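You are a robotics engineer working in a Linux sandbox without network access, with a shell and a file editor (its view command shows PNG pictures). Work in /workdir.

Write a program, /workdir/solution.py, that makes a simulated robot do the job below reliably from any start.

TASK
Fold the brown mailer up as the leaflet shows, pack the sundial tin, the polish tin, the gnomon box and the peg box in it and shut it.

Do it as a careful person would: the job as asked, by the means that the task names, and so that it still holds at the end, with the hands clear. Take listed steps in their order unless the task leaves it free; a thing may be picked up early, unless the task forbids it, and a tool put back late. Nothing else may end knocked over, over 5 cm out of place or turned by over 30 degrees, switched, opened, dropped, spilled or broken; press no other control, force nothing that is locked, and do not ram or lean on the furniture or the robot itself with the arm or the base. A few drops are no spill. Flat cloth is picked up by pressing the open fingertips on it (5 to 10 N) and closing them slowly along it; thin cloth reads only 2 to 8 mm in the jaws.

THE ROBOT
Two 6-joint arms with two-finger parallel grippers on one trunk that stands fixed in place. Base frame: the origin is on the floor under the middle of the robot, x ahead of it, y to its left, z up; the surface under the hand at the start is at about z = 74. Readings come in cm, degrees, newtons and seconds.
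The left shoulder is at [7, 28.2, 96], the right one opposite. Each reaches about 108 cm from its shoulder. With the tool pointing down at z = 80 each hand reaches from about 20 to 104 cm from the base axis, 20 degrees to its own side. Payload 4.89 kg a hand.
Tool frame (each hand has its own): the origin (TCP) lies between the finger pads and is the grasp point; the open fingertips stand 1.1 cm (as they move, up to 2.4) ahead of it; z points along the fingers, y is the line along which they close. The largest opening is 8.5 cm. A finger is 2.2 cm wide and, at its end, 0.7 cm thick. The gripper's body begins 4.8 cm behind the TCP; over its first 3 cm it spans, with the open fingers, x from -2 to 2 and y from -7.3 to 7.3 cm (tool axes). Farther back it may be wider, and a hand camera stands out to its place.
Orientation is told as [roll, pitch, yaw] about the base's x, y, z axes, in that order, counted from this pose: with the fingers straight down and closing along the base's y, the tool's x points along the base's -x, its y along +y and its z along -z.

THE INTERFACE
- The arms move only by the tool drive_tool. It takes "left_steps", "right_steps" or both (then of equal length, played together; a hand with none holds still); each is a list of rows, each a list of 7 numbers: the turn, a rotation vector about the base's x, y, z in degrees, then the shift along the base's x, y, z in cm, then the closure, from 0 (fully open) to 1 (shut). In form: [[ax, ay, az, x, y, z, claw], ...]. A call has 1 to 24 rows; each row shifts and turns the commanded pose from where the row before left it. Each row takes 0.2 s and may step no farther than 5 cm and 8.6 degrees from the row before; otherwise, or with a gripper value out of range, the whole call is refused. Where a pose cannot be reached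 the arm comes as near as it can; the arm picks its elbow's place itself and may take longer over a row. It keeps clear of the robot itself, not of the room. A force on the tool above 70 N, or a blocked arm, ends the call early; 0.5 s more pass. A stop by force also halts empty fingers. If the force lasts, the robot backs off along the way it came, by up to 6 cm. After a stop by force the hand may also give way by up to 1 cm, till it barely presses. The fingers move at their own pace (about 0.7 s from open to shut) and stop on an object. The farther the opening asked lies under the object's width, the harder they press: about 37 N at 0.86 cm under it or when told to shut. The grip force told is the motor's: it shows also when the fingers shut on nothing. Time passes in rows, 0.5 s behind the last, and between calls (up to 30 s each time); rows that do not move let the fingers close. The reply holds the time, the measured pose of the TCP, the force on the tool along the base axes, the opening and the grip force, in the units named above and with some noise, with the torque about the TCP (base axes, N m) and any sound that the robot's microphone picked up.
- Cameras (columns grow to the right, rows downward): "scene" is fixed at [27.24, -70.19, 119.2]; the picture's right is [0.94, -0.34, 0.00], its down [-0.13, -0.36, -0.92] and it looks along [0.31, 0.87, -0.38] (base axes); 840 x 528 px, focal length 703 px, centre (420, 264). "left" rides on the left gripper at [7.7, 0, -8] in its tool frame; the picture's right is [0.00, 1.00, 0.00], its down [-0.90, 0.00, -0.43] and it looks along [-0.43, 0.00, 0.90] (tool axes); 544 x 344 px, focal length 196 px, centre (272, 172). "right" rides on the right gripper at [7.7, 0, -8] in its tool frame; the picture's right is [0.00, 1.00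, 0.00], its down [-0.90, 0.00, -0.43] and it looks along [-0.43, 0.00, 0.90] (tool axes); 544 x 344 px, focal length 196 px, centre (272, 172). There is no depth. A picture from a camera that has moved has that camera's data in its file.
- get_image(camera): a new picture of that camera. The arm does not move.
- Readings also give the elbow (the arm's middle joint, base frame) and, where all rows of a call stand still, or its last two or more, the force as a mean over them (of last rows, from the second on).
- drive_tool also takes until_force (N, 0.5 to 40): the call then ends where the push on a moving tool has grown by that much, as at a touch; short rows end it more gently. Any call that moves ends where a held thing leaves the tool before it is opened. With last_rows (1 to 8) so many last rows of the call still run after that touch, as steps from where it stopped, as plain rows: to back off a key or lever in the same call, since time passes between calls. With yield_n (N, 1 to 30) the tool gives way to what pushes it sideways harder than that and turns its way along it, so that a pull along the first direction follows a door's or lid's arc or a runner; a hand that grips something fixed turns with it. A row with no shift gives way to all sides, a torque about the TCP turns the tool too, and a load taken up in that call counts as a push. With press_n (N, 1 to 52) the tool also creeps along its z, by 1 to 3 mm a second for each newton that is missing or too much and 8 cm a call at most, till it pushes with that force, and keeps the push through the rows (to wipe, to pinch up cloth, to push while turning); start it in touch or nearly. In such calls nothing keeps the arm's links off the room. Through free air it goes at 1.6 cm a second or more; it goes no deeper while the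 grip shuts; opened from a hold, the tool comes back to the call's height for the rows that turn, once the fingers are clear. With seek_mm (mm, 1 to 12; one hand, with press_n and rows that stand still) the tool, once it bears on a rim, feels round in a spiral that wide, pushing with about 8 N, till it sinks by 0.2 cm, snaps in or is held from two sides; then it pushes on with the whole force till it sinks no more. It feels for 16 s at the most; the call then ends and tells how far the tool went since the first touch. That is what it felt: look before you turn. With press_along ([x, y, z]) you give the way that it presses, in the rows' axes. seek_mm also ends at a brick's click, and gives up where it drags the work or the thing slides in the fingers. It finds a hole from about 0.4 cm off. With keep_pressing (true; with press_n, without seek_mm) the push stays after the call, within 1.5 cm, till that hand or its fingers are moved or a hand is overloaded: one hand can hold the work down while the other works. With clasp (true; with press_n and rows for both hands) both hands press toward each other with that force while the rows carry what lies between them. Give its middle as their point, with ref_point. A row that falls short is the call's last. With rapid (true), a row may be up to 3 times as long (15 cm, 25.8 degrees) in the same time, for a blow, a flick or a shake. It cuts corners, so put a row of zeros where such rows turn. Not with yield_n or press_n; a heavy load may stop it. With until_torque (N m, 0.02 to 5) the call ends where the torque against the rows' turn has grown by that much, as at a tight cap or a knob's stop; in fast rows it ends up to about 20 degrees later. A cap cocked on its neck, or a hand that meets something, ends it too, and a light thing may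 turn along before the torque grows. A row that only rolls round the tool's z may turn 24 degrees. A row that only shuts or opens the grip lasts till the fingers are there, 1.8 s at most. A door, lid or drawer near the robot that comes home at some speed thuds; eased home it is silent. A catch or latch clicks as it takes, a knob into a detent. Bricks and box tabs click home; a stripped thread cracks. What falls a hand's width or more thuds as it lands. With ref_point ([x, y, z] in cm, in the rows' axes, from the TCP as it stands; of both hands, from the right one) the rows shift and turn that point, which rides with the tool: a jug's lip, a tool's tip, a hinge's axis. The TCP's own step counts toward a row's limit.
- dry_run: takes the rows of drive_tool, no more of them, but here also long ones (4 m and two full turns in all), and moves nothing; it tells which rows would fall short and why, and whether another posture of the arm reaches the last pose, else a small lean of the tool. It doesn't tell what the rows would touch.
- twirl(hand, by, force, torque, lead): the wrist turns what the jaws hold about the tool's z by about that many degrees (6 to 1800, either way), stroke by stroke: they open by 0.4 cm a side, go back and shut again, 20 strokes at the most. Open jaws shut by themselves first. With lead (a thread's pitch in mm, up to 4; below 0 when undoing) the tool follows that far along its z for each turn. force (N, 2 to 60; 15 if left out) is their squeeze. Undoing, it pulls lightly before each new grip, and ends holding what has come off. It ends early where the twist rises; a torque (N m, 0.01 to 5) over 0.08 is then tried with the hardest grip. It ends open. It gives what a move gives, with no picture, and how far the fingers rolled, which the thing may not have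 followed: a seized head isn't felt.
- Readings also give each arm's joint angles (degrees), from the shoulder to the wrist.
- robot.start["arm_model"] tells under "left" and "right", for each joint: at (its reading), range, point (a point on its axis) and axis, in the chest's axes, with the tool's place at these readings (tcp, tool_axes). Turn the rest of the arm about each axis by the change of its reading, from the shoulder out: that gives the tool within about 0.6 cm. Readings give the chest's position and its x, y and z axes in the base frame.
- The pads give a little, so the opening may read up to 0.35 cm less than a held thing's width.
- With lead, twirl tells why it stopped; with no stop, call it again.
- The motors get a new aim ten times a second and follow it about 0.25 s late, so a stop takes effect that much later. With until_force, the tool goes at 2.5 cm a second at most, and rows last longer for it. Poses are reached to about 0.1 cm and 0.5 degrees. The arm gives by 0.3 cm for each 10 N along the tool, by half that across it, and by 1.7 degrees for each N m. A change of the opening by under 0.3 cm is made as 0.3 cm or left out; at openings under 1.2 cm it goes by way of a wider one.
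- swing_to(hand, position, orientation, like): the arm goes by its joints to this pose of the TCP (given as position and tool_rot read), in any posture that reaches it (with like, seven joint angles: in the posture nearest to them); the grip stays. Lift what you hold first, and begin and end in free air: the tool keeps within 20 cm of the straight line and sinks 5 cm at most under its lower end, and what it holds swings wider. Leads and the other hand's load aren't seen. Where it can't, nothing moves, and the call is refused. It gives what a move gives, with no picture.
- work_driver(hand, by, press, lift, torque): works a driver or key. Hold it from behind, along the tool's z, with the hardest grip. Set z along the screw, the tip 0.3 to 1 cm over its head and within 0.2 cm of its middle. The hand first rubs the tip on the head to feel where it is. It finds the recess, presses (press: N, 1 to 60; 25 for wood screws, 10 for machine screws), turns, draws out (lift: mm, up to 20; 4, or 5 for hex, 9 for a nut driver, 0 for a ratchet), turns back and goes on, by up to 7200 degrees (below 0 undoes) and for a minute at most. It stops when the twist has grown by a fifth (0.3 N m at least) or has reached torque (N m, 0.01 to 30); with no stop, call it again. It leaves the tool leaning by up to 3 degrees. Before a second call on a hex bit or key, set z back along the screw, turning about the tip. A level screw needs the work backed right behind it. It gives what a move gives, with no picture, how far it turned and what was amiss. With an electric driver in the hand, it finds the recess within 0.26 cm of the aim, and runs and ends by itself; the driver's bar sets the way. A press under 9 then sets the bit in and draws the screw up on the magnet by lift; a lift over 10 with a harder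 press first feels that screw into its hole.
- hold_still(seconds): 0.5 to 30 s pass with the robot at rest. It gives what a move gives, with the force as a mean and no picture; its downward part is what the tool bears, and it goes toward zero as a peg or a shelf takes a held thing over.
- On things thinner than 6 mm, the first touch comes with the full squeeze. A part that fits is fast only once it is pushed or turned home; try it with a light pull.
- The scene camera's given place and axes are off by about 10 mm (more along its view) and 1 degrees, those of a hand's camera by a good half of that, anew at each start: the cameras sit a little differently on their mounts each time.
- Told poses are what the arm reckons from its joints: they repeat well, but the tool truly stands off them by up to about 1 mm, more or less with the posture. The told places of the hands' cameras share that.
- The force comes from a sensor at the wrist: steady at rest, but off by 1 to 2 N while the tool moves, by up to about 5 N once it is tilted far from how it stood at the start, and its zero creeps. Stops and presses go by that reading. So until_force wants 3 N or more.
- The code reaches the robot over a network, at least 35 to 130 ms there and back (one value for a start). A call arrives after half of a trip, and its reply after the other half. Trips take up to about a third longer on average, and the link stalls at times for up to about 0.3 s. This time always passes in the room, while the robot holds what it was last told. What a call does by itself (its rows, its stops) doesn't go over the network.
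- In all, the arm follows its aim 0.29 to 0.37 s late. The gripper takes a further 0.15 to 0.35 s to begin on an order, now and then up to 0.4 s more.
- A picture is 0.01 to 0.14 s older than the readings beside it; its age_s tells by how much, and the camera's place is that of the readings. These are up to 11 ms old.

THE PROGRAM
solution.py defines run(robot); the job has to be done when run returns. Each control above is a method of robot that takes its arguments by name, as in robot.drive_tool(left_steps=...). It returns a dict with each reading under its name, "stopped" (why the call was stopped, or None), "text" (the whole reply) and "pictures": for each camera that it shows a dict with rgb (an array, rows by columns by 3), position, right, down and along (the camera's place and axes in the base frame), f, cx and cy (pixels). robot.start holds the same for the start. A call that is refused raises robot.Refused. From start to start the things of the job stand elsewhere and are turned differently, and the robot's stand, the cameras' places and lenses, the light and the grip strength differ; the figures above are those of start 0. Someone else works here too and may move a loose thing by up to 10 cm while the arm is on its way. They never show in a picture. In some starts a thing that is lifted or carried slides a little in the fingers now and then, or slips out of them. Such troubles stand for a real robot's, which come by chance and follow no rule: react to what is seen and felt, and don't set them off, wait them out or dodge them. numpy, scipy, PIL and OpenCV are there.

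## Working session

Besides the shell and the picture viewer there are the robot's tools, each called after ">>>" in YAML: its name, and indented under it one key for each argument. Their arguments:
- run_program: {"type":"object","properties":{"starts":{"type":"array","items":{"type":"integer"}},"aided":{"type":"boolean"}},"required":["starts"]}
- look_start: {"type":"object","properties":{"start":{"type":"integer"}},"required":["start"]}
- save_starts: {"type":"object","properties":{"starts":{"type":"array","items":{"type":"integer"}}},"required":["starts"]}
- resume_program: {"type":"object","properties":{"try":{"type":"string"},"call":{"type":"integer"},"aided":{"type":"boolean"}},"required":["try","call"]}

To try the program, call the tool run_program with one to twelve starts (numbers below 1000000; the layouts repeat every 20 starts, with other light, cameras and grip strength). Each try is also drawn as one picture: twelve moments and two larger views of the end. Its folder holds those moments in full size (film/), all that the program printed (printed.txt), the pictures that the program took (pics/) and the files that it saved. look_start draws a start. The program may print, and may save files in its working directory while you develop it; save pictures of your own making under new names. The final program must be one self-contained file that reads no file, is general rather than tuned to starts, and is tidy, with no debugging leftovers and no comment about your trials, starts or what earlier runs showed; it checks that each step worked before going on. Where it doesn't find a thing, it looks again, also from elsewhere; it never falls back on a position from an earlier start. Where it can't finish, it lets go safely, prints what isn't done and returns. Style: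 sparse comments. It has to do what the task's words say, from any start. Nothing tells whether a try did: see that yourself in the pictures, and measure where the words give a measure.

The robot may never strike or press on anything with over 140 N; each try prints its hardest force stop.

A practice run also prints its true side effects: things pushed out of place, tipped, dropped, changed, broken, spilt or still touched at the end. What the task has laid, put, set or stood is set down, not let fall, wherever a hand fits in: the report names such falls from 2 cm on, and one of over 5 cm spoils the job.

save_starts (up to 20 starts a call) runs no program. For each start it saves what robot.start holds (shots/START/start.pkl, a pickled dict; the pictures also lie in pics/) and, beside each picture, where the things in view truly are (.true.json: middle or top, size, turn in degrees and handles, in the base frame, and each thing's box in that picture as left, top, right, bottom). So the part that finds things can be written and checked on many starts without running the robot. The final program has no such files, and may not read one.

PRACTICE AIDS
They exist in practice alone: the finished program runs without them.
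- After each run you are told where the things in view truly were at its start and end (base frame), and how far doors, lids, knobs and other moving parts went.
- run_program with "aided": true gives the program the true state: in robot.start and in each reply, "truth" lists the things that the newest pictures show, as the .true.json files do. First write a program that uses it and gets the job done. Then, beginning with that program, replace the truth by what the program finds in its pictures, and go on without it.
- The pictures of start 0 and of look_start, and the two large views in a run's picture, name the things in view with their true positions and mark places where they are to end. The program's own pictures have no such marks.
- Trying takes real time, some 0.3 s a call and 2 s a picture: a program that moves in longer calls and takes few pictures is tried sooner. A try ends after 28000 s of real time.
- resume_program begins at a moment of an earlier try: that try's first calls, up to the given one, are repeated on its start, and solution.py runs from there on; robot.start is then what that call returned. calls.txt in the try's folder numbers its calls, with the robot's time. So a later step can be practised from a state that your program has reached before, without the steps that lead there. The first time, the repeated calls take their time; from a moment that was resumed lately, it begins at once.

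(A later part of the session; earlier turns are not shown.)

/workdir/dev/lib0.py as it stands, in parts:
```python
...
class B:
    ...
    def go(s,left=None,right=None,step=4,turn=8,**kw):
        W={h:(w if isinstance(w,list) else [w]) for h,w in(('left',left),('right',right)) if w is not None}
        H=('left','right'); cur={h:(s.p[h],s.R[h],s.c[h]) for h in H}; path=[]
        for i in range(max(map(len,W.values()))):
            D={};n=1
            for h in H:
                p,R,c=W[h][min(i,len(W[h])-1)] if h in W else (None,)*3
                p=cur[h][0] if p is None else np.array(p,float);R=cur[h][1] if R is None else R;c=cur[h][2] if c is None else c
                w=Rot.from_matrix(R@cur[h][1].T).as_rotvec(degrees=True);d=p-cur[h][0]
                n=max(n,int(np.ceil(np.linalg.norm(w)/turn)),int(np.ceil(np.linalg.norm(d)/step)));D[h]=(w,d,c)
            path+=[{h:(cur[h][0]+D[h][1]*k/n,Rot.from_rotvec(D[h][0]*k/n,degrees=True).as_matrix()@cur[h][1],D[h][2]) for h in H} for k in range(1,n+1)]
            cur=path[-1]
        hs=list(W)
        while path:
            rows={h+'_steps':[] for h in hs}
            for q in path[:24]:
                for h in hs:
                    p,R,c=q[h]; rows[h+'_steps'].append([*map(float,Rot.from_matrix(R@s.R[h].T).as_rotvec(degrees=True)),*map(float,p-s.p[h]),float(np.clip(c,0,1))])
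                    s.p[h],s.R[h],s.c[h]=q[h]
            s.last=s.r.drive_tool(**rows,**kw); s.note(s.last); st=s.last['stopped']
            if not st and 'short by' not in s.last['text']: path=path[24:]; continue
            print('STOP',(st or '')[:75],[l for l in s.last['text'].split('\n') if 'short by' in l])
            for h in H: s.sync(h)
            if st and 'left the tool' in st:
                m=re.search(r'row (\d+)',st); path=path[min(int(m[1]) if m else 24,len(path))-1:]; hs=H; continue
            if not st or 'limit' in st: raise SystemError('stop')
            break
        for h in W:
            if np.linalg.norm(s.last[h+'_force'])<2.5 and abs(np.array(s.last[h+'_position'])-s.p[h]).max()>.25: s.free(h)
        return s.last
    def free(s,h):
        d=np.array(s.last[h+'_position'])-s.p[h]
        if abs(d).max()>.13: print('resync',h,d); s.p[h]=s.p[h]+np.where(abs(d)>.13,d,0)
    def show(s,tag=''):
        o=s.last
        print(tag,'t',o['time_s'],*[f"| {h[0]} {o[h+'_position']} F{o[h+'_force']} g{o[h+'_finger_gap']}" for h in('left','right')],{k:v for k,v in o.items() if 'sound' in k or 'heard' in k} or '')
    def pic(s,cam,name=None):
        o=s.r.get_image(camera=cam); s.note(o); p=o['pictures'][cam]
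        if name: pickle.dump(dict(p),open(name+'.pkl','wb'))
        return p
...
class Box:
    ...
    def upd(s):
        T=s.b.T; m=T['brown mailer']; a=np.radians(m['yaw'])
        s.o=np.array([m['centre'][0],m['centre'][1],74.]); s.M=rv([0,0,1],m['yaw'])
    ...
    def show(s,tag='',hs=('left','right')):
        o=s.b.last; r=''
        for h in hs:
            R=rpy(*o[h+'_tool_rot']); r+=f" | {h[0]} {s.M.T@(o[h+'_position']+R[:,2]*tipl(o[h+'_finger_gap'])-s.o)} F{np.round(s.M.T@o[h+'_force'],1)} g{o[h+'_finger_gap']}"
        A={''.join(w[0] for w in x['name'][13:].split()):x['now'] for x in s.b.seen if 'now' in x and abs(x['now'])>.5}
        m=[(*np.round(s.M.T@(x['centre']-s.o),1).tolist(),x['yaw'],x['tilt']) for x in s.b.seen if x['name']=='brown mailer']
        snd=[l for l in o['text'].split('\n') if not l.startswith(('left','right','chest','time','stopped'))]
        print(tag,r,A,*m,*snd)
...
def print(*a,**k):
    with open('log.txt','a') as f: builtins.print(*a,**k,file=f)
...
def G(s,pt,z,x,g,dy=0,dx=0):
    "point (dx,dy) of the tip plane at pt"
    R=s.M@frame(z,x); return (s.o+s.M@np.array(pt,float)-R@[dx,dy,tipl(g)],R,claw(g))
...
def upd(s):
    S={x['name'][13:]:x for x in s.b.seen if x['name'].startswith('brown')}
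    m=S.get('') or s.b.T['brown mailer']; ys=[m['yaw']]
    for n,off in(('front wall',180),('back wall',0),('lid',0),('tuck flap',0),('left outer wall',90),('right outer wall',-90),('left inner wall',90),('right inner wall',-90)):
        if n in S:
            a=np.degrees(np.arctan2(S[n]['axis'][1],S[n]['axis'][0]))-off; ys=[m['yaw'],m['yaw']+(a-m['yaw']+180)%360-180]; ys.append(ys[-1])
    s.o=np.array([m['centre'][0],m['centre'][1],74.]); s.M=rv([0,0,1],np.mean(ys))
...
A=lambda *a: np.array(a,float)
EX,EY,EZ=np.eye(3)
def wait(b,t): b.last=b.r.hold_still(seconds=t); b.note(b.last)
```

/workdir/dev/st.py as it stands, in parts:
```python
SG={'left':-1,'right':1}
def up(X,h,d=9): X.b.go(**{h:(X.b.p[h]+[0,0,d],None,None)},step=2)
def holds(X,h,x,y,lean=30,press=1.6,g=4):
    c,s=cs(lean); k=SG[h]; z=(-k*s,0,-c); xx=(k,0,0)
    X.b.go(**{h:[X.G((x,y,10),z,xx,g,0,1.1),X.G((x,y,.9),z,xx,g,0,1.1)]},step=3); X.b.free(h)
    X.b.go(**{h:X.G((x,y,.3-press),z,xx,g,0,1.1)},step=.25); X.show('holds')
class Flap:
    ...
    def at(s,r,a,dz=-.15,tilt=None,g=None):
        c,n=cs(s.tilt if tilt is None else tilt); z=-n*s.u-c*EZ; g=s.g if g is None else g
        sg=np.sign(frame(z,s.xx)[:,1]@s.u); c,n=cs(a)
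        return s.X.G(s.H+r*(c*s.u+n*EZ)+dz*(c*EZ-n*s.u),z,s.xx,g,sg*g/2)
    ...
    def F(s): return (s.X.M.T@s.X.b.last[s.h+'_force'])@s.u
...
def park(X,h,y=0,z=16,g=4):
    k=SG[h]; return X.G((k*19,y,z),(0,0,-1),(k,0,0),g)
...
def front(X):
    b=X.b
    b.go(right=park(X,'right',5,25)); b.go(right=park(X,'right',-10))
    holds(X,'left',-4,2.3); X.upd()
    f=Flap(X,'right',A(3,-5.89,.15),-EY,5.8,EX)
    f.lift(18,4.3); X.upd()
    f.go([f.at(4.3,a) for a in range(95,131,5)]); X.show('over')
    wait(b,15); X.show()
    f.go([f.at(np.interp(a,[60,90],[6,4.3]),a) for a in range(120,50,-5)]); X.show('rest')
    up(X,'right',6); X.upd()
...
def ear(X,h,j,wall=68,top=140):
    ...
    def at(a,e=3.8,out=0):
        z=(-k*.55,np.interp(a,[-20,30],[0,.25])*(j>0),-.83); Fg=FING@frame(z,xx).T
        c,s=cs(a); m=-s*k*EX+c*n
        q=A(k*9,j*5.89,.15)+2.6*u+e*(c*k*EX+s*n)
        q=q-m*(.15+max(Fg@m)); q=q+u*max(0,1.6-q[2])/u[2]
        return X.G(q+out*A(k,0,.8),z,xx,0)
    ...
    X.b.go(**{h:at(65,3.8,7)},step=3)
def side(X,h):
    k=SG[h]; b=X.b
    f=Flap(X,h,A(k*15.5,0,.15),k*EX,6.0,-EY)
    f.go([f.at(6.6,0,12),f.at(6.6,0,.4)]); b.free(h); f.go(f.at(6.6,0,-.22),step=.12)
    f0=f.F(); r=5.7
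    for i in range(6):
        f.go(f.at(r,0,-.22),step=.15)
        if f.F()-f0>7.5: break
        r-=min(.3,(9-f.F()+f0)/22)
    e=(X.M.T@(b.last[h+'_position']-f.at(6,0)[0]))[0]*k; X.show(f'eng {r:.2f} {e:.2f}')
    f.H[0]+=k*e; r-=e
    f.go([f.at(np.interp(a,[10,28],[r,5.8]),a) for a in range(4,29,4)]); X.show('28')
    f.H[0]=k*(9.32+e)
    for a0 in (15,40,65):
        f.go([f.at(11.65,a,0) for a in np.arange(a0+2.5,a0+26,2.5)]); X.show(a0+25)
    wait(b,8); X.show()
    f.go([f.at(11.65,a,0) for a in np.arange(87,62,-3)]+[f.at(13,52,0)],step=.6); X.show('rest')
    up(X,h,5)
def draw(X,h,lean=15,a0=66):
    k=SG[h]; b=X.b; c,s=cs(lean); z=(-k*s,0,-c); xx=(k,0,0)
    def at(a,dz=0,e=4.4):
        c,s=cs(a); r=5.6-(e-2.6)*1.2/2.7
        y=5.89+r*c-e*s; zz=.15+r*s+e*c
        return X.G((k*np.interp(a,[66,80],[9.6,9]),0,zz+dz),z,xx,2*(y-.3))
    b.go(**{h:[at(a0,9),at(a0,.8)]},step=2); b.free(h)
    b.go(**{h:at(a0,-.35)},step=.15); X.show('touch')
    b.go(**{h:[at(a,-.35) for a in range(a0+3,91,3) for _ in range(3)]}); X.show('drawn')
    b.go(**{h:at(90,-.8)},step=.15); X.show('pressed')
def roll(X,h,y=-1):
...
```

```bash
cd /workdir && ./G | sed 's/| l [^|]*|/|/' | cut -c1-210
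```

```text
holds | r [18.96 19.93 16.11] F[-0.1 0.4 -0.2] g4.03 {} (0.0, 0.0, 0.2, -89.0, 0)
resync right [-0.13 0.06 0.16]
eng 4.64 | r [2.99 26.2 0.21] F[-1.1 11.2 0.3] g4.15 {} (0.0, 0.0, 0.2, -89.0, 0)
30 | r [3.01 25.55 2.65] F[-1.5 12.3 1.6] g4.19 {tf: 28.4} (0.0, 0.0, 0.2, -89.0, 0)
set | r [3. 26.61 1.72] F[0. 0. -0.3] g4.03 {tf: 10.1} (0.0, 0.0, 0.2, -89.0, 0)
eng 4.64 | r [3. 26.14 0.26] F[-0.9 10.9 0.9] g4.15 {tf: 7.4} (0.0, 0.0, 0.2, -89.0, 0)
30 | r [2.99 25.44 2.48] F[-1.3 6.4 -1.5] g4.12 {tf: 33.4} (0.0, 0.0, 0.2, -89.0, 0)
60 | r [2.97 23.71 4.2 ] F[0.2 3.2 -2.6] g4.09 {tf: 60.4} (0.0, 0.0, 0.2, -89.0, 0)
90 | r [2.97 21.44 4.94] F[1.2 3.6 -2. ] g4.09 {tf: 87.6} (0.0, 0.0, 0.2, -89.0, 0)
low | r [2.91 21.52 2.92] F[-0.5 3.9 2. ] g4.09 {tf: 84.2} (0.0, 0.0, 0.2, -89.0, 0)
pinch | r [2.99 23.09 2.62] F[1.9 -1.9 1.9] g0.31 {tf: 89.3} (-0.1, 0.0, 0.2, -90.0, 0)
STOP stopped in row 4 (left hand): the held thing left the tool; the commanded p []
hold | r [2.95 23.15 2.66] F[-0.1 1.4 0.3] g0.28 {tf: 89.4} (0.0, 0.1, 0.1, -89.0, 0)
100 | r [2.99 2.94 19.73] F[-0.7 1.7 -1.5] g0.28 {tf: -11.5, fw: 1.4, bw: 94.5, l: 7.1} (0.1, 0.1, 0.2, -89.0, 1)
110 | r [3.01 0.05 18.96] F[-0.5 3. -2.4] g0.28 {tf: -21.1, fw: 1.4, bw: 104.8, l: 6.7} (0.1, 0.1, 0.2, -89.0, 0)
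120 | r [3.01 -2.74 17.71] F[-1.6 3.4 -3. ] g0.28 {tf: -30.9, fw: 1.4, l: 5.9, bw: 115.3} (0.1, 0.1, 0.2, -89.0, 1)
128 | r [2.99 -4.72 16.31] F[1.2 4. -2.4] g0.28 {tf: -38.3, fw: 1.4, l: 5.1, bw: 124.3} (0.1, 0.1, 0.2, -89.0, 0)
 | r [3.01 -4.73 16.3 ] F[0.6 3.8 -2.4] g0.28 {tf: -38.3, fw: 1.4, l: 4.7, bw: 124.6} (0.1, -0.0, 0.2, -89.0, 0)
rest | r [3.06 11.84 19.05] F[0.1 -1.5 -3.4] g0.28 {tf: 19.5, fw: 1.4, l: 2.1, bw: 67.6} (0.1, 0.1, 0.2, -89.0, 1)
STOP stopped in row 4 (left hand): the held thing left the tool; the commanded p []
free | r [2.96 11.86 24.2 ] F[-0.3 0.4 -0.9] g4.0 {tf: 5.3, fw: 1.3, bw: 69.2, l: 1.1} (0.1, -0.0, 0.1, -89.0, 0)
holds | r [19.1 -10.03 16.06] F[-0.3 0.5 -0.8] g4.0 {bw: 67.5, fw: 1.3, l: 1.1} (0.0, 0.0, 0.1, -89.0, 0)
eng 5.05 | r [3.17 -9.52 0.22] F[2.2 -15.4 2.9] g4.19 {fw: 1.2, bw: 67.4, l: 1.0} (0.0, 0.1, 0.1, -89.0, 0)
30 | r [3.22 -8.77 2.63] F[3.7 -15. 0.7] g4.15 {fw: 25.5, bw: 67.4, l: 0.9} (0.0, 0.3, 0.1, -89.0, 0)
set | r [3.1 -10.11 2.05] F[-0.5 1.1 -1. ] g4.0 {fw: 7.9, bw: 67.4, l: 0.9} (0.0, 0.3, 0.1, -89.0, 0)
eng 5.04 | r [3.08 -9.27 0.23] F[0.3 -10.4 1.5] g4.12 {fw: 5.4, bw: 67.4, l: 0.9} (0.0, 0.3, 0.1, -89.0, 0)
30 | r [3.1 -8.58 2.68] F[-1.2 -5.7 -3. ] g4.09 {fw: 30.8, bw: 67.4, l: 0.9} (0.0, 0.3, 0.1, -89.0, 0)
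60 | r [3.12 -6.74 4.67] F[0.8 -2.8 -2.6] g4.03 {fw: 57.7, bw: 67.4, l: 0.9} (0.0, 0.3, 0.1, -88.0, 0)
90 | r [3.11 -4.22 5.45] F[0.1 -3.4 1.1] g4.03 {fw: 84.3, bw: 67.4, l: 0.9} (0.1, 0.3, 0.1, -88.0, 0)
low | r [3.09 -4.2 4.76] F[0.3 -3.3 0.7] g4.03 {fw: 83.9, bw: 67.4, l: 0.9} (0.1, 0.4, 0.1, -88.0, 0)
over | r [3.07 -1.71 4.21] F[0.8 -13.7 10.4] g4.19 {fw: 117.9, bw: 66.5, l: 0.9} (-0.1, 0.1, 0.1, -88.0, 0)
 | r [3.08 -1.65 4.21] F[1.1 -12. 9.8] g4.15 {fw: 118.2, bw: 66.3, l: 0.9} (-0.1, 0.1, 0.1, -87.0, 0)
rest | r [3.12 -7.46 5.27] F[-0.5 0.4 -0.8] g4.0 {fw: 69.6, bw: 66.1, l: 0.9} (-0.1, 0.1, 0.1, -87.0, 0)
ear | r [6.8 -3.82 3.87] F[-1.3 -1.1 1.2] {rfe: 136.5, bw: 66.1, fw: 67.5} (0.0, 0.0, 0.1, -87.0, 0)
rest | r [11.83 -4.19 3.76] F[-2. -1. 0.7] {rfe: 78.6, bw: 66.1, fw: 65.3} (0.0, 0.0, 0.1, -87.0, 0)
ear | r [6.6 4.08 3.82] F[-0.7 -1.4 0.1] {rbe: 139.2, bw: 67.1, rfe: 78.6, fw: 65.3} (0.0, 0.1, 0.1, -87.0, 0)
rest | r [11.84 4.19 3.73] F[-1.1 -0.8 0.3] {rbe: 80.2, bw: 65.3, rfe: 78.6, fw: 65.3} (0.0, 0.1, 0.1, -87.0, 0)
resync right [0.02 0. 0.14]
eng 5.48 -0.19 | r [19.34 0.04 0.26] F[10.3 -0.3 1.6] g4.12 {bw: 65.3, fw: 65.3, rbe: 80.2, rfe: 78.6} (0.0, 0.0, 0.1, -87.0, 0)
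28 | r [18.75 0.05 2.98] F[7.1 -0.4 0.6] g4.09 {riw: 12.3, rwt: 12.4, bw: 65.3, row: 1.5, fw: 65.3, rbe: 80.2, rfe: 78.6} (0.0, 0.0, 0.1, -87.0, 0)
40 | r [16.08 -0.01 7.82] F[-0.5 -0.1 -0.3] g4.0 {bw: 65.3, fw: 65.3, rbe: 80.2, rfe: 78.6, row: 0.9} (0.0, 0.0, 0.1, -87.0, 0)
65 | r [12.1 0.04 10.93] F[-0.4 0.5 -0.1] g4.0 {bw: 65.3, fw: 65.3, rbe: 80.2, rfe: 78.6} (0.0, 0.0, 0.1, -87.0, 0)
90 | r [7.14 0.04 12.01] F[-0.1 0. -0.4] g4.0 {bw: 65.3, fw: 65.3, rbe: 80.2, rfe: 78.6} (0.0, 0.0, 0.1, -87.0, 0)
 | r [7.15 -0. 11.96] F[-0.8 -0.1 -0.2] g4.0 {bw: 65.3, fw: 65.2, rbe: 80.2, rfe: 78.6} (0.0, 0.0, 0.1, -87.0, 0)
rest | r [15.15 0.05 10.6 ] F[-0.8 0.1 -0.3] g4.0 {bw: 65.3, fw: 65.2, rbe: 80.2, rfe: 78.6} (0.0, 0.0, 0.1, -87.0, 0)
STOP stopped in row 4 (left hand): the held thing left the tool; the commanded p []
holds | r [1.97 -0.06 0.62] F[-1.7 -4. 28.8] g4.12 {bw: 65.3, fw: 65.2, rbe: 80.2, rfe: 78.6, row: 0.8} (0.0, 0.0, 0.1, -87.0, 0)
ear | r [1.97 -0.04 0.62] F[-2.3 -3.5 29. ] g4.12 {lfe: 139.6, bw: 65.3, fw: 66.9, rbe: 80.2, rfe: 78.6, row: 0.8} (0.0, 0.0, 0.1, -87.0, 0)
rest | r [1.97 -0.04 0.62] F[-1.6 -3.6 28.6] g4.12 {lfe: 80.2, bw: 65.3, fw: 64.7, rbe: 80.2, rfe: 78.6, row: 0.8} (0.0, 0.0, 0.1, -87.0, 0)
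ear | r [1.97 -0.03 0.62] F[-1.5 -3.9 28.8] g4.12 {lbe: 139.8, bw: 67.2, fw: 64.6, rbe: 80.2, rfe: 78.6, lfe: 80.2, row: 0.8} (0.0, 0.0, 0.1, -87.0, 0)
rest | r [1.97 -0.03 0.62] F[-2.1 -3.6 28.8] g4.12 {lbe: 80.2, bw: 64.6, fw: 64.6, rbe: 80.2, rfe: 78.6, lfe: 80.2} (0.0, 0.0, 0.1, -87.0, 0)
eng 5.62 -0.23 | r [1.99 -0.03 0.62] F[-1.1 -3.5 28.8] g4.12 {bw: 64.6, fw: 64.6, rbe: 80.2, rfe: 78.6, row: 0.8, lfe: 80.2, lbe: 80.2} (0.0, 0.0, 0.1, -87.0, 0)
28 | r [1.99 -0.03 0.62] F[-1.5 -3.4 28.4] g4.12 {liw: 13.8, lwt: 13.4, bw: 64.6, fw: 64.6, rbe: 80.2, rfe: 78.6, row: 0.8, lfe: 80.2, lbe: 80.2} (0.0, 0.0, 0.1, -87.0, 0)
40 | r [1.98 -0.03 0.62] F[-2.1 -3.2 28.6] g4.12 {bw: 64.6, fw: 64.6, rbe: 80.2, rfe: 78.6, lwt: 3.0, row: 0.8, lfe: 80.2, lbe: 80.2} (0.0, 0.0, 0.1, -87.0, 0)
65 | r [1.98 -0.02 0.62] F[-1.9 -3.6 29. ] g4.12 {bw: 64.6, fw: 64.6, rbe: 80.2, rfe: 78.6, row: 0.8, lfe: 80.2, lbe: 80.2} (0.0, 0.0, 0.1, -87.0, 0)
90 | r [1.98 -0.02 0.62] F[-2.1 -3.6 29. ] g4.12 {bw: 64.6, fw: 64.6, rbe: 80.2, rfe: 78.6, row: 0.8, lbe: 80.2, lfe: 80.2} (0.0, 0.0, 0.1, -87.0, 0)
 | r [1.98 -0.02 0.62] F[-1.6 -3.6 28.5] g4.12 {bw: 64.6, fw: 64.6, rbe: 80.2, rfe: 78.6, row: 0.8, lbe: 80.2, lfe: 80.2} (0.0, 0.0, 0.1, -87.0, 0)
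rest | r [1.98 -0.02 0.62] F[-1.3 -3.4 29.4] g4.12 {bw: 64.6, fw: 64.6, rbe: 80.2, rfe: 78.6, row: 0.8, lfe: 80.2, lbe: 80.2, lwt: 3.0} (0.0, 0.0, 0.1, -87.0, 0)
touch | r [1.99 -0.02 0.62] F[-1.7 -3.2 28.5] g4.12 {lfe: 80.3, lbe: 80.2, bw: 64.8, fw: 64.8, rbe: 80.2, rfe: 78.6, lwt: 3.0, row: 0.8} (0.0, 0.0, 0.1, -87.0, 0)
drawn | r [2. -0.04 0.62] F[-1.7 -5. 28.6] g4.12 {lbe: 89.1, lfe: 88.2, fw: 87.1, bw: 85.5, rbe: 80.2, rfe: 78.6, lwt: 3.0, row: 0.8} (0.1, -0.0, 0.1, -87.0, 0)
pressed | r [1.99 -0.09 0.61] F[-1.7 -6.6 28.3] g4.12 {lbe: 89.7, lfe: 88.9, fw: 90.3, bw: 87.7, rfe: 78.6, rbe: 80.2, lwt: 3.0, row: 0.8} (0.1, -0.0, 0.1, -87.0, 0)
STOP stopped in row 4 (right hand): the held thing left the tool; the commanded []
 | r [1.75 -0.33 14.42] F[-1.1 -0.4 -0.4] g4.0 {lbe: 88.2, lfe: 86.8, low: 0.9, llw: -3.1, tf: 5.0, l: -5.9, lwt: 3.0, bw: 90.8} (0.0, 0.0, 0.2, -86.0, 0)
up | r [13.4 -0.96 10.36] F[-0.9 0.7 -0.7] g5.49 {lbe: 88.0, lfe: 86.7, low: 0.9, llw: -3.1, lwt: 3.0, rfe: 78.6, rbe: 80.2, bw: 91.0} (0.0, 0.0, 0.2, -86.0, 0)
lean | r [11.73 -0.96 8.56] F[-0.9 1.2 -0.6] g5.49 {lbe: 88.0, lfe: 86.7, low: 0.9, llw: -3.1, rfe: 78.6, lwt: 3.0, rbe: 80.2} (0.0, 0.0, 0.2, -86.0, 0)
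over | r [8.41 -0.96 6.97] F[-0.1 0.8 -1. ] g5.49 {lbe: 88.0, lfe: 86.7, rfe: 78.6, low: 0.9, rbe: 80.2, llw: -3.1, lwt: 3.0} (0.0, 0.0, 0.2, -86.0, 0)
down | r [8.13 -0.93 5.31] F[-0.6 0.9 -0.7] g5.49 {lbe: 88.0, lfe: 86.7, rfe: 78.6, rbe: 80.2, low: 0.9, llw: -3.1, lwt: 3.0} (0.0, 0.1, 0.2, -86.0, 0)
20 | r [7.8 -0.92 5.06] F[-0.6 0.6 -1.3] g4.5 {lbe: 88.0, lfe: 86.7, rfe: 78.6, rbe: 80.2, low: 0.9, llw: -3.1, lwt: 3.0, fw: 92.3} (0.0, 0.1, 0.2, -86.0, 0)
35 | r [7.83 -0.98 4.28] F[-0.1 0.2 -0.4] g3.88 {rfe: 81.5, lbe: 88.0, lfe: 86.7, rbe: 80.2, low: 0.9, llw: -3.1, lwt: 3.0, fw: 92.3} (0.0, 0.1, 0.1, -86.0, 0)
50 | r [7.98 -0.97 3.66] F[0. 0.4 -0.6] g3.13 {rfe: 85.6, lbe: 88.0, lfe: 86.7, rbe: 80.2, low: 0.9, llw: -3.1, lwt: 3.0} (0.0, 0.1, 0.1, -86.0, 0)
62 | r [8.28 -0.97 3.29] F[-0.4 1. -0.4] g2.6 {rfe: 86.9, lbe: 88.0, lfe: 86.7, rbe: 80.2, low: 0.9, llw: -3.1, lwt: 3.0} (0.0, 0.1, 0.1, -86.0, 0)
74 | r [8.61 -0.95 2.95] F[-0.9 0.7 -0.9] g1.92 {rfe: 86.9, rbe: 80.2, lbe: 88.0, lfe: 86.7, low: 0.9, llw: -3.1, lwt: 3.0} (0.0, 0.1, 0.2, -86.0, 0)
86 | r [8.94 -0.97 2.79] F[-0.9 0.8 -1. ] g1.33 {rfe: 86.9, rbe: 80.2, lbe: 88.0, lfe: 86.7, low: 0.9, llw: -3.1, lwt: 3.0} (0.0, 0.1, 0.2, -86.0, 0)
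pinch | r [8.97 -0.92 2.81] F[-1.7 0.8 -0.4] g0.31 {rfe: 89.8, rbe: 80.2, lbe: 87.9, lfe: 86.6, low: 0.9, llw: -3.1, lwt: 3.0} (0.0, 0.1, 0.2, -86.0, 0)
open | r [8.97 -0.93 2.88] F[-1.2 0.4 -0.3] g3.01 {rfe: 89.8, rbe: 80.2, lbe: 87.9, lfe: 86.6, low: 0.9, llw: -3.1, lwt: 3.0} (0.0, 0.1, 0.2, -86.0, 0)
```

```bash
cd /workdir && python3 - <<'EOF'
s=open('dev/st.py').read()
i=s.index('def side('); j=s.index('def draw(')
s=s[:i]+'''def side(X,h):
    k=SG[h]; b=X.b
    f=Flap(X,h,A(k*15.5,0,.15),k*EX,6.0,-EY)
    def engage(push,dz):
        f.go(f.at(6.6,0,.4)); b.free(h); f.go(f.at(6.6,0,dz),step=.12)
        f0=f.F(); r=6-push/28
        for i in range(6):
            f.go(f.at(r,0,dz),step=.15)
            if f.F()-f0>push-1.5: break
            r-=min(.3,(push-f.F()+f0)/22)
        X.show(f'eng {r:.2f}'); return r
    f.go(f.at(6.6,0,12)); r=engage(9,-.22)
    f.go([f.at(np.interp(a,[15,40],[r,r+.1]),a) for a in range(6,43,4)]); X.show('42')
    f.go([f.at(r+.1,36),f.at(r+.3,28),f.at(6.6,22)],step=.3); X.show('set')
    f.tilt=18; r=engage(6,-.02)
    f.H[0]=k*9.32
    for a0 in (0,30,60):
        f.go([f.at(np.interp(a,[0,15,45,85],[r+6.18,r+5.95,r+5.6,8.8]),a,0) for a in np.arange(a0+3,a0+31+3*(a0>50),3)]); X.show(a0+30)
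    wait(b,8); X.show()
    f.go([f.at(np.interp(a,[50,85],[11.5,8.8]),a,0) for a in np.arange(87,45,-4)]+[f.at(13,42,0)],step=.6); X.show('rest')
    up(X,h,7)
'''+s[j:]
s=s.replace("holds(X,'left',-4,2.3)","holds(X,'left',-4,2.9)")
open('dev/st.py','w').write(s)
s=open('dev/lib0.py').read()
s=s.replace("""        for h in hs:
            R=rpy""","""        for h in s.b.moved:
            R=rpy""").replace("        hs=list(W)\n","        hs=list(W); s.moved=hs[-1:]\n")
s=s.replace("""and abs(x['now'])>.5}""","""}
        old=s.__dict__.setdefault('old',{}); A={k:round(v) for k,v in A.items() if abs(v-old.get(k,0))>1}; old.update(A)""")
s=s.replace("""        snd=[l""","""        m=[q[:2]+q[3:] for q in m if q!=old.get('m')]+[old.update(m=q) or '' for q in m]
        snd=[l""")
s=s.replace("print('STOP',(st or '')[:75]","'left the tool' in (st or '') or print('STOP',(st or '')[:75]")
open('dev/lib0.py','w').write(s)
EOF
cat > dev/t2.py <<'EOF'
def run(robot):
    b=B(robot); X=Box(b); b.p['left'][2]-=1.4
    side(X,'right')
    up(X,'left',12); b.go(left=park(X,'left',-8),right=X.G((8,0,16),(-.5,0,-.866),EX,4))
    holds(X,'right',3,0,20,1.3); X.upd()
    ear(X,'left',-1,66,142); ear(X,'left',1,66,142); up(X,'left',4); X.upd()
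    side(X,'left'); X.upd(); b.pic('scene')
    draw(X,'left')
    up(X,'right',15); X.upd(); X.show()
    roll(X,'right'); b.pic('scene')
EOF
./R; grep -n hold_still runs/025*/calls.txt
```

```text
27:27 71.8 s hold_still
52:52 132.8 s hold_still
57:57 150.2 s hold_still
62:62 166.3 s hold_still
74:74 200.6 s hold_still
84:84 229.8 s hold_still
89:89 248.0 s hold_still
101:101 281.2 s hold_still
```

>>> resume_program:
  try: "025_start18"
  call: 65
  aided: true

```text
start 18: the program ran to its end; ended at 357 s after 74 calls; force stops 0; side effects: order box left front ear is still touched; order box left back ear is still touched; order box right inner is still touched; order box left dust is still touched; picture: runs/026_start18/film.png
truly, at the start (base frame, cm): brown mailer middle [55.9, -6.7, 74.1], turned -89.0 degrees; sundial tin middle [54.3, -35.0, 74.9], turned -158.0 degrees; brown mailer inside top [56.3, -6.7, 74.3], turned -89.0 degrees; polish tin middle [67.1, -25.7, 74.9], turned 157.0 degrees; gnomon box middle [55.2, 33.8, 74.8], turned 89.0 degrees; peg box middle [59.8, 22.7, 74.8], turned -44.0 degrees; brown mailer right wall top middle [56.1, -22.2, 74.1], turned to 0.0 degrees (shut 90.0, open 0.0); brown mailer right outer wall middle [56.1, -19.0, 74.1], turned to -0.0 degrees (shut 90.0, open 0.0); brown mailer right front ear middle [47.4, -18.4, 74.1], turned to -0.0 degrees (shut 90.0, open 0.0); brown mailer right inner wall middle [56.1, -25.4, 74.1], turned to 0.0 degrees (shut 90.0, open 0.0); brown mailer right back ear middle [64.7, -18.2, 74.1], turned to 0.0 degrees (shut 90.0, open 0.0); brown mailer front wall middle [47.1, -6.8, 74.1], turned to 0.0 degrees (shut 90.0, open 0.0); brown mailer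 left inner wall middle [55.7, 11.9, 74.1], turned to 0.0 degrees (shut 90.0, open 0.0); brown mailer back wall middle [64.7, -6.6, 74.1], turned to -0.0 degrees (shut 90.0, open 0.0); brown mailer left wall top middle [55.7, 8.8, 74.1], turned to 0.0 degrees (shut 90.0, open 0.0); brown mailer left back ear middle [64.4, 5.0, 74.1], turned to 0.0 degrees (shut 90.0, open 0.0)
truly, at the end (base frame, cm): brown mailer middle [56.8, -7.0, 74.1], turned -86.0 degrees; sundial tin middle [54.3, -35.0, 74.9], turned -158.0 degrees; brown mailer inside top [57.2, -7.0, 74.3], turned -86.0 degrees; polish tin middle [67.1, -25.7, 74.9], turned 157.0 degrees; gnomon box middle [55.2, 33.8, 74.8], turned 89.0 degrees; peg box middle [59.8, 22.7, 74.8], turned -44.0 degrees; brown mailer right wall top middle [57.4, -16.1, 79.9], turned to 95.2 degrees (shut 90.0, open 0.0); brown mailer right outer wall middle [57.4, -16.4, 77.1], turned to 88.9 degrees (shut 90.0, open 0.0); brown mailer right inner wall middle [57.3, -14.6, 77.3], turned to 61.9 degrees (shut 90.0, open 0.0); brown mailer left wall top middle [55.9, 6.5, 78.6], turned to 8.2 degrees (shut 90.0, open 0.0); brown mailer left outer wall middle [56.0, 4.3, 76.3], turned to 46.3 degrees (shut 90.0, open 0.0); brown mailer right back ear middle [60.7, -15.8, 76.9], turned to 89.5 degrees (shut 90.0, open 0.0); brown mailer left front ear middle [53.0, 1.8, 76.9], turned to 87.7 degrees (shut 90.0, open 0.0); brown mailer left back ear middle [59.4, 2.3, 76.9], turned to 87.4 degrees (shut 90.0, open 0.0); brown mailer left inner wall middle [55.8, 8.2, 81.3], turned to 3.8 degrees (shut 90.0, open 0.0); brown mailer left lid wing middle [62.4, 3.7, 85.8], turned to -2.7 degrees (shut 90.0, open 0.0)
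truly, parts that move: brown mailer right wall top turns from 90 (shut) to 0 (open) degrees: 0 at the start, 0 to 99.5 on the way, 95.2 at the end; brown mailer right outer wall turns from 90 (shut) to 0 (open) degrees: -0 at the start, -0 to 90.4 on the way, 88.9 at the end; brown mailer right front ear turns from 90 (shut) to 0 (open) degrees: -0 at the start, -0 to 136.5 on the way, 89.5 at the end; brown mailer right inner wall turns from 90 (shut) to 0 (open) degrees: 0 at the start, 0 to 64.8 on the way, 61.9 at the end; brown mailer right back ear turns from 90 (shut) to 0 (open) degrees: 0 at the start, 0 to 139.2 on the way, 89.5 at the end; brown mailer front wall turns from 90 (shut) to 0 (open) degrees: 0 at the start, 0 to 118.2 on the way, 91.6 at the end; brown mailer left inner wall turns from 90 (shut) to 0 (open) degrees: 0 at the start, 0 to 16.5 on the way, 3.8 at the end; brown mailer back wall turns from 90 (shut) to 0 (open) degrees: -0 at the start, -0 to 124.6 on the way, 90.2 at the end
```

```bash
cd /workdir && ./G; tail -2 $(./L)/calls.txt
```

```text
eng 5.54 | r [19.35 -0.12 0.26] F[8.1 -1.2 1.3] g4.09 {bw: 65, fw: 65, rbe: 80, rfe: 79} (0.0, 0.0, -87.0, 0) 
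42 | r [18. -0.1 4.06] F[4.9 -1.4 1.5] g4.09 {riw: 16, rwt: 23} 
set | r [19.7 -0.13 2.82] F[-1.3 0.4 -0.4] g4.0 {riw: 3, rwt: 7} 
eng 5.33 | r [19.08 -0.12 0.84] F[4. -1.6 1.5] g4.03 {} 
30 | r [17.03 -0.13 6.36] F[0.4 -0.6 -1.2] g4.0 {riw: 10, rwt: 17, row: 20} 
60 | r [12.53 -0.14 9.69] F[1.2 -0.9 1. ] g4.0 {rwt: 18, row: 49} 
90 | r [6.99 -0.17 9.64] F[0.2 -0.7 0. ] g4.0 {riw: 8, rwt: 15, row: 86, rfe: 88, rbe: 88} 
 | r [7.01 -0.14 9.65] F[0.4 -0.8 0.1] g4.0 {rwt: 14} 
rest | r [17.01 -0.15 9.54] F[-0.3 -1. -0.3] g4.0 {riw: 4, rwt: 8, row: 48, rfe: 79} 
resync right [-0.23 0.05 0.14]
holds | r [1.96 -0.02 0.6 ] F[-1.7 -9.6 30.2] g4.19 {rbe: 80} 
ear | l [-6.69 -4.21 3.73] F[0.8 -1. 0.2] {lfe: 142, fw: 66} 
rest | l [-11.58 -4.33 3.6 ] F[1.3 -1.1 -0.3] {lfe: 82, fw: 64} 
ear | l [-6.46 4.14 3.63] F[0.2 -2.2 0.8] {lbe: 141, bw: 68} 
rest | l [-11.59 4.12 3.6 ] F[0.9 -1.5 0.4] {lbe: 81, bw: 65} 
resync left [-0.05 -0.1 -0.17]
eng 5.68 | l [-19.34 -0.05 0.3 ] F[-8.3 -0.5 4.1] g4.12 {} 
42 | l [-17.99 -0.05 4.21] F[-5.4 1.5 1.9] g4.09 {liw: 16, lwt: 23} 
set | l [-19.63 -0.02 2.73] F[0.7 -0.6 0.1] g4.0 {liw: 3, lwt: 7} 
eng 5.38 | l [-19.08 -0.02 0.82] F[-5.3 0.9 1.8] g4.03 {} 
30 | l [-17.03 -0.07 6.33] F[-0.7 0. -1. ] g4.0 {liw: 11, lwt: 18, low: 20} 
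60 | l [-12.46 -0.05 9.62] F[-0.5 0.1 0.3] g4.0 {low: 49} 
90 | l [-6.91 -0.01 9.57] F[-0.7 0.1 0.2] g4.0 {liw: 8, lwt: 14, low: 87, lfe: 88, lbe: 88} 
 | l [-6.91 -0.03 9.58] F[-0.8 0. 0.5] g4.0 {} 
rest | l [-16.98 -0.06 9.46] F[0.6 -0.3 0.1] g4.0 {liw: 4, lwt: 8, low: 48, lfe: 82} 
resync left [-0.03 -0.18 0.09]
touch | l [-9.58 0.05 6.23] F[-0.2 0.7 3.7] g7.13 {lbe: 81} 
drawn | l [-9.03 0.08 5. ] F[0.6 -0.9 7.9] g2.23 {lfe: 88, lbe: 88, bw: 84, fw: 86, rfe: 82} (0.0, 0.1, -87.0, 0) 
pressed | l [-9.02 0.14 4.81] F[0.6 0.2 11.5] g2.29 {fw: 88, bw: 86, rfe: 84, rbe: 82} 
 | r [1.84 -0.36 14.43] F[-1. -0.5 -0.5] g4.0 {low: 46, tf: 5, llw: -3, l: -4, fw: 91} (0.0, 0.0, -86.0, 0) 
up | r [13.45 -0.94 10.36] F[0.4 0.3 -1. ] g5.49 {riw: 5, rwt: 11, row: 83} (0.0, 0.0, -86.0, 0) 
lean | r [11.75 -0.89 8.61] F[0.6 -0. 0.8] g5.49 {riw: 10, rwt: 18, row: 90} (0.0, 0.0, -86.0, 0) 
over | r [8.34 -0.91 7.09] F[1.7 0.5 1. ] g5.61 {riw: 14, rwt: 52, rfe: 90, rbe: 90} 
down | r [8.11 -0.9 5.53] F[-1.9 1.1 5.2] g5.64 {rwt: 70, riw: 26} 
20 | r [7.78 -0.89 5.23] F[0.2 -0. 2.6] g4.68 {rwt: 77, row: 88} 
35 | r [7.8 -0.93 4.39] F[-1.5 0.5 2.3] g4.0 {rwt: 97, riw: 24, row: 90} 
50 | r [7.96 -0.89 3.84] F[0.2 -0.2 3. ] g3.01 {rwt: 100, riw: 33} 
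62 | r [8.19 -0.9 3.24] F[-0. -0.1 3.5] g2.57 {riw: 48} 
74 | r [8.48 -0.9 3.12] F[-1.5 0.2 5.5] g2.01 {rwt: 99, riw: 59} 
86 | r [8.64 -0.89 3.1 ] F[-6.9 -2.3 8.1] g1.89 {rwt: 98, riw: 62} (0.1, -0.0, -86.0, 0) 
pinch | r [8.72 -0.89 3.11] F[-8.6 -0.7 10.7] g1.89 {rwt: 96, riw: 65} 
open | r [8.98 -0.97 2.84] F[-1.9 0.6 0.7] g3.01 {row: 89, riw: 62} 
138 356.7 s drive_tool
139 356.8 s get_image
```

```bash
cd /workdir && cat > dev/t2.py <<'EOF'
def run(robot):
    b=B(robot); X=Box(b); b.p['left'][2]-=.4
    h='right';k=1
    def at(xi,xo,zz): return X.G((k*(xi+xo)/2,-1,zz),(0,0,-1),-EY,xo-xi)
    go=lambda w,**kw: b.go(**{h:w},**kw)
    for xi,z in((7.6,2.95),(8,3.1),(8.4,3.2),(8.7,3.2)):
        go([at(xi,9.5,z)]*3); X.show(xi)
    go([at(9,9,3.1)]*3); X.show('pinch')
    go([at(9,9,2.6)]*3); X.show('down')
    go([at(8.2,9.6,2.6)]*3); X.show('ease')
    go([at(7,10.5,2.8)]*3); X.show('open'); b.pic('right')
EOF
./R
```

```text
(no output)
```

>>> resume_program:
  try: "026_start18"
  call: 138
  aided: true

```text
start 18: the program ran to its end; ended at 369 s after 10 calls; force stops 0; side effects: order box left front ear is still touched; order box left back ear is still touched; order box right inner is still touched; order box left dust is still touched; picture: runs/027_start18/film.png
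truly, at the start (base frame, cm): brown mailer middle [55.9, -6.7, 74.1], turned -89.0 degrees; sundial tin middle [54.3, -35.0, 74.9], turned -158.0 degrees; brown mailer inside top [56.3, -6.7, 74.3], turned -89.0 degrees; polish tin middle [67.1, -25.7, 74.9], turned 157.0 degrees; gnomon box middle [55.2, 33.8, 74.8], turned 89.0 degrees; peg box middle [59.8, 22.7, 74.8], turned -44.0 degrees; brown mailer right wall top middle [56.1, -22.2, 74.1], turned to 0.0 degrees (shut 90.0, open 0.0); brown mailer right outer wall middle [56.1, -19.0, 74.1], turned to -0.0 degrees (shut 90.0, open 0.0); brown mailer right front ear middle [47.4, -18.4, 74.1], turned to -0.0 degrees (shut 90.0, open 0.0); brown mailer right inner wall middle [56.1, -25.4, 74.1], turned to 0.0 degrees (shut 90.0, open 0.0); brown mailer right back ear middle [64.7, -18.2, 74.1], turned to 0.0 degrees (shut 90.0, open 0.0); brown mailer front wall middle [47.1, -6.8, 74.1], turned to 0.0 degrees (shut 90.0, open 0.0); brown mailer left inner wall middle [55.7, 11.9, 74.1], turned to 0.0 degrees (shut 90.0, open 0.0); brown mailer back wall middle [64.7, -6.6, 74.1], turned to -0.0 degrees (shut 90.0, open 0.0); brown mailer left wall top middle [55.7, 8.8, 74.1], turned to 0.0 degrees (shut 90.0, open 0.0); brown mailer left back ear middle [64.4, 5.0, 74.1], turned to 0.0 degrees (shut 90.0, open 0.0)
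truly, at the end (base frame, cm): brown mailer middle [56.9, -7.2, 74.1], turned -86.0 degrees; sundial tin middle [54.3, -35.0, 74.9], turned -158.0 degrees; brown mailer inside top [57.3, -7.1, 74.3], turned -86.0 degrees; polish tin middle [67.1, -25.7, 74.9], turned 157.0 degrees; gnomon box middle [55.2, 33.8, 74.8], turned 89.0 degrees; peg box middle [59.8, 22.7, 74.8], turned -44.0 degrees; brown mailer right wall top middle [57.5, -16.3, 80.0], turned to 77.5 degrees (shut 90.0, open 0.0); brown mailer right inner wall middle [57.4, -14.5, 77.6], turned to 73.8 degrees (shut 90.0, open 0.0); brown mailer right outer wall middle [57.5, -16.5, 77.1], turned to 88.7 degrees (shut 90.0, open 0.0); brown mailer right front ear middle [54.3, -16.4, 76.9], turned to 89.5 degrees (shut 90.0, open 0.0); brown mailer left wall top middle [55.9, 6.4, 78.6], turned to 8.2 degrees (shut 90.0, open 0.0); brown mailer left outer wall middle [56.1, 4.2, 76.2], turned to 45.5 degrees (shut 90.0, open 0.0); brown mailer right back ear middle [60.7, -15.9, 76.9], turned to 89.5 degrees (shut 90.0, open 0.0); brown mailer left front ear middle [53.0, 1.7, 76.9], turned to 87.6 degrees (shut 90.0, open 0.0); brown mailer left back ear middle [59.5, 2.2, 76.9], turned to 87.1 degrees (shut 90.0, open 0.0); brown mailer left inner wall middle [55.8, 8.1, 81.2], turned to 3.8 degrees (shut 90.0, open 0.0)
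truly, parts that move: brown mailer right wall top turns from 90 (shut) to 0 (open) degrees: 0 at the start, 0 to 99.5 on the way, 77.5 at the end; brown mailer right outer wall turns from 90 (shut) to 0 (open) degrees: -0 at the start, -0 to 90.4 on the way, 88.7 at the end; brown mailer right front ear turns from 90 (shut) to 0 (open) degrees: -0 at the start, -0 to 90 on the way, 89.5 at the end; brown mailer right inner wall turns from 90 (shut) to 0 (open) degrees: 0 at the start, 0 to 93.4 on the way, 73.8 at the end; brown mailer right back ear turns from 90 (shut) to 0 (open) degrees: 0 at the start, 0 to 90 on the way, 89.5 at the end; brown mailer front wall turns from 90 (shut) to 0 (open) degrees: 0 at the start, 0 to 91.6 on the way, 91.6 at the end; brown mailer left inner wall turns from 90 (shut) to 0 (open) degrees: 0 at the start, 0 to 16.5 on the way, 3.8 at the end; brown mailer back wall turns from 90 (shut) to 0 (open) degrees: -0 at the start, -0 to 90.2 on the way, 90.2 at the end
```

```bash
cd /workdir && ./G; tail -2 $(./L)/calls.txt
```

```text
7.6 | r [8.59 -1.01 2.95] F[1.2 0.4 1.6] g1.92 {rwt: 93, riw: 69, row: 89, rfe: 90, lwt: 8, low: 46, rbe: 90, lfe: 88, lbe: 87, liw: 4} (0.0, 0.0, -86.0, 0) 
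8 | r [8.72 -0.98 3.09] F[0.3 0.4 -0.6] g1.8 {rwt: 88, riw: 76} 
8.4 | r [8.8 -0.98 3.23] F[-3.5 -0.2 0.1] g1.67 {rwt: 85, riw: 81} (0.1, -0.0, -86.0, 1) 
8.7 | r [8.87 -0.98 3.24] F[-5.5 0.6 1.1] g1.55 {rwt: 81, riw: 87} 
pinch | r [8.9 -0.99 3.19] F[-3.9 1.3 2.2] g1.52 {rwt: 80, riw: 89} (0.2, -0.0, -86.0, 0) 
down | r [8.92 -0.98 3.09] F[0.4 -3.1 11.8] g1.49 {rwt: 76, riw: 93} (0.2, -0.0, -86.0, 0) 
ease | r [8.89 -1.05 2.58] F[-0.5 0.9 -0.7] g1.61 {rwt: 77} (0.2, 0.1, -86.0, 0) 
open | r [8.71 -1. 2.81] F[-1.2 1. 0. ] g3.44 {riw: 74} (0.2, 0.1, -86.0, 0) 
147 368.9 s drive_tool
148 368.9 s get_image
```

```bash
cd /workdir && cat > dev/t2.py <<'EOF'
def run(robot):
    b=B(robot); X=Box(b); b.p['left'][2]-=.4
    h='right';k=1
    def at(xi,xo,zz): return X.G((k*(xi+xo)/2,-1,zz),(0,0,-1),-EY,xo-xi)
    go=lambda w,**kw: b.go(**{h:w},**kw)
    go([at(6,9.6,2.8)]*3+[at(6,9.6,1.2)],step=.3); X.show('low')
    for xi,z in((7,1.15),(7.5,1.1),(8,1.1),(8.4,1.1)):
        go([at(xi,9.5,z)]*3); X.show(xi)
    go([at(9,9,1.1)]*3); X.show('pinch')
    go([at(9,9,.8)]*3); X.show('down')
    go([at(8.2,9.6,1)]*3); X.show('ease')
    go([at(7,10.5,1)]*3); X.show('open'); b.pic('right')
EOF
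./R
```

```text
(no output)
```

>>> resume_program:
  try: "026_start18"
  call: 138
  aided: true

```text
start 18: the program ran to its end; ended at 373 s after 11 calls; force stops 0; side effects: order box left front ear is still touched; order box left back ear is still touched; order box left dust is still touched; picture: runs/028_start18/film.png
truly, at the start (base frame, cm): brown mailer middle [55.9, -6.7, 74.1], turned -89.0 degrees; sundial tin middle [54.3, -35.0, 74.9], turned -158.0 degrees; brown mailer inside top [56.3, -6.7, 74.3], turned -89.0 degrees; polish tin middle [67.1, -25.7, 74.9], turned 157.0 degrees; gnomon box middle [55.2, 33.8, 74.8], turned 89.0 degrees; peg box middle [59.8, 22.7, 74.8], turned -44.0 degrees; brown mailer right wall top middle [56.1, -22.2, 74.1], turned to 0.0 degrees (shut 90.0, open 0.0); brown mailer right outer wall middle [56.1, -19.0, 74.1], turned to -0.0 degrees (shut 90.0, open 0.0); brown mailer right front ear middle [47.4, -18.4, 74.1], turned to -0.0 degrees (shut 90.0, open 0.0); brown mailer right inner wall middle [56.1, -25.4, 74.1], turned to 0.0 degrees (shut 90.0, open 0.0); brown mailer right back ear middle [64.7, -18.2, 74.1], turned to 0.0 degrees (shut 90.0, open 0.0); brown mailer front wall middle [47.1, -6.8, 74.1], turned to 0.0 degrees (shut 90.0, open 0.0); brown mailer left inner wall middle [55.7, 11.9, 74.1], turned to 0.0 degrees (shut 90.0, open 0.0); brown mailer back wall middle [64.7, -6.6, 74.1], turned to -0.0 degrees (shut 90.0, open 0.0); brown mailer left wall top middle [55.7, 8.8, 74.1], turned to 0.0 degrees (shut 90.0, open 0.0); brown mailer left back ear middle [64.4, 5.0, 74.1], turned to 0.0 degrees (shut 90.0, open 0.0)
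truly, at the end (base frame, cm): brown mailer middle [56.9, -7.0, 74.1], turned -86.0 degrees; sundial tin middle [54.3, -35.0, 74.9], turned -158.0 degrees; brown mailer inside top [57.3, -6.9, 74.3], turned -86.0 degrees; polish tin middle [67.1, -25.7, 74.9], turned 157.0 degrees; gnomon box middle [55.2, 33.8, 74.8], turned 89.0 degrees; peg box middle [59.8, 22.7, 74.8], turned -44.0 degrees; brown mailer right inner wall middle [57.5, -15.6, 77.3], turned to 109.3 degrees (shut 90.0, open 0.0); brown mailer right outer wall middle [57.5, -16.3, 77.1], turned to 89.9 degrees (shut 90.0, open 0.0); brown mailer right front ear middle [54.3, -16.2, 76.9], turned to 89.6 degrees (shut 90.0, open 0.0); brown mailer right wall top middle [57.5, -16.0, 80.1], turned to 69.4 degrees (shut 90.0, open 0.0); brown mailer left wall top middle [56.0, 6.5, 78.6], turned to 8.1 degrees (shut 90.0, open 0.0); brown mailer left outer wall middle [56.1, 4.3, 76.3], turned to 46.3 degrees (shut 90.0, open 0.0); brown mailer left front ear middle [53.1, 1.8, 76.9], turned to 89.2 degrees (shut 90.0, open 0.0); brown mailer left back ear middle [59.5, 2.3, 76.9], turned to 88.3 degrees (shut 90.0, open 0.0); brown mailer left inner wall middle [55.8, 8.2, 81.3], turned to 3.8 degrees (shut 90.0, open 0.0); brown mailer left lid wing middle [62.4, 3.8, 85.8], turned to -2.8 degrees (shut 90.0, open 0.0)
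truly, parts that move: brown mailer right wall top turns from 90 (shut) to 0 (open) degrees: 0 at the start, 0 to 95.2 on the way, 69.4 at the end; brown mailer right outer wall turns from 90 (shut) to 0 (open) degrees: -0 at the start, -0 to 90 on the way, 89.9 at the end; brown mailer right front ear turns from 90 (shut) to 0 (open) degrees: -0 at the start, -0 to 89.6 on the way, 89.6 at the end; brown mailer right inner wall turns from 90 (shut) to 0 (open) degrees: 0 at the start, 0 to 110.5 on the way, 109.3 at the end; brown mailer right back ear turns from 90 (shut) to 0 (open) degrees: 0 at the start, 0 to 0 on the way, 0 at the end; brown mailer front wall turns from 90 (shut) to 0 (open) degrees: 0 at the start, 0 to 91.5 on the way, 91.5 at the end; brown mailer left inner wall turns from 90 (shut) to 0 (open) degrees: 0 at the start, 0 to 3.8 on the way, 3.8 at the end; brown mailer back wall turns from 90 (shut) to 0 (open) degrees: -0 at the start, -0 to -0 on the way, -0 at the end
```

```bash
cd /workdir && ./G; tail -2 $(./L)/calls.txt
```

```text
low | r [7.86 -1.02 1.15] F[-1.9 0.5 0. ] g3.63 {riw: 57, row: 89, rwt: 95, lwt: 8, low: 46, lfe: 88, lbe: 87, liw: 4, llw: -3, fw: 91} (0.0, 0.0, -86.0, 0) 
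7 | r [8.29 -1.02 1.09] F[-1.3 0.5 -1.2] g2.57 {riw: 75, rwt: 87, lbe: 88} (0.0, 0.0, -86.0, 0) 
7.5 | r [8.44 -1. 1.17] F[-1.6 2.5 -0.9] g2.17 {riw: 82, rwt: 84} 
8 | r [8.65 -1.01 1.15] F[-2.7 0.2 1.2] g1.77 {riw: 95, rwt: 76} (0.0, 0.0, -86.0, 0) 
8.4 | r [8.82 -0.99 1.19] F[-3.7 -0.3 2.3] g1.4 {riw: 104, rwt: 71} (0.0, 0.1, -86.0, 0) 
pinch | r [8.99 -0.99 1.2 ] F[-0.6 0. 3.9] g0.93 {riw: 110, rwt: 70, lfe: 89} 
down | r [9. -0.99 1.19] F[-0.6 -0.8 7.4] g0.93 {} 
ease | r [8.87 -1.01 1.01] F[-0.9 0.6 -0.6] g1.4 {} 
open | r [8.72 -0.98 1.03] F[-0.2 0.5 -1. ] g3.47 {} 
148 373.0 s drive_tool
149 373.0 s get_image
```

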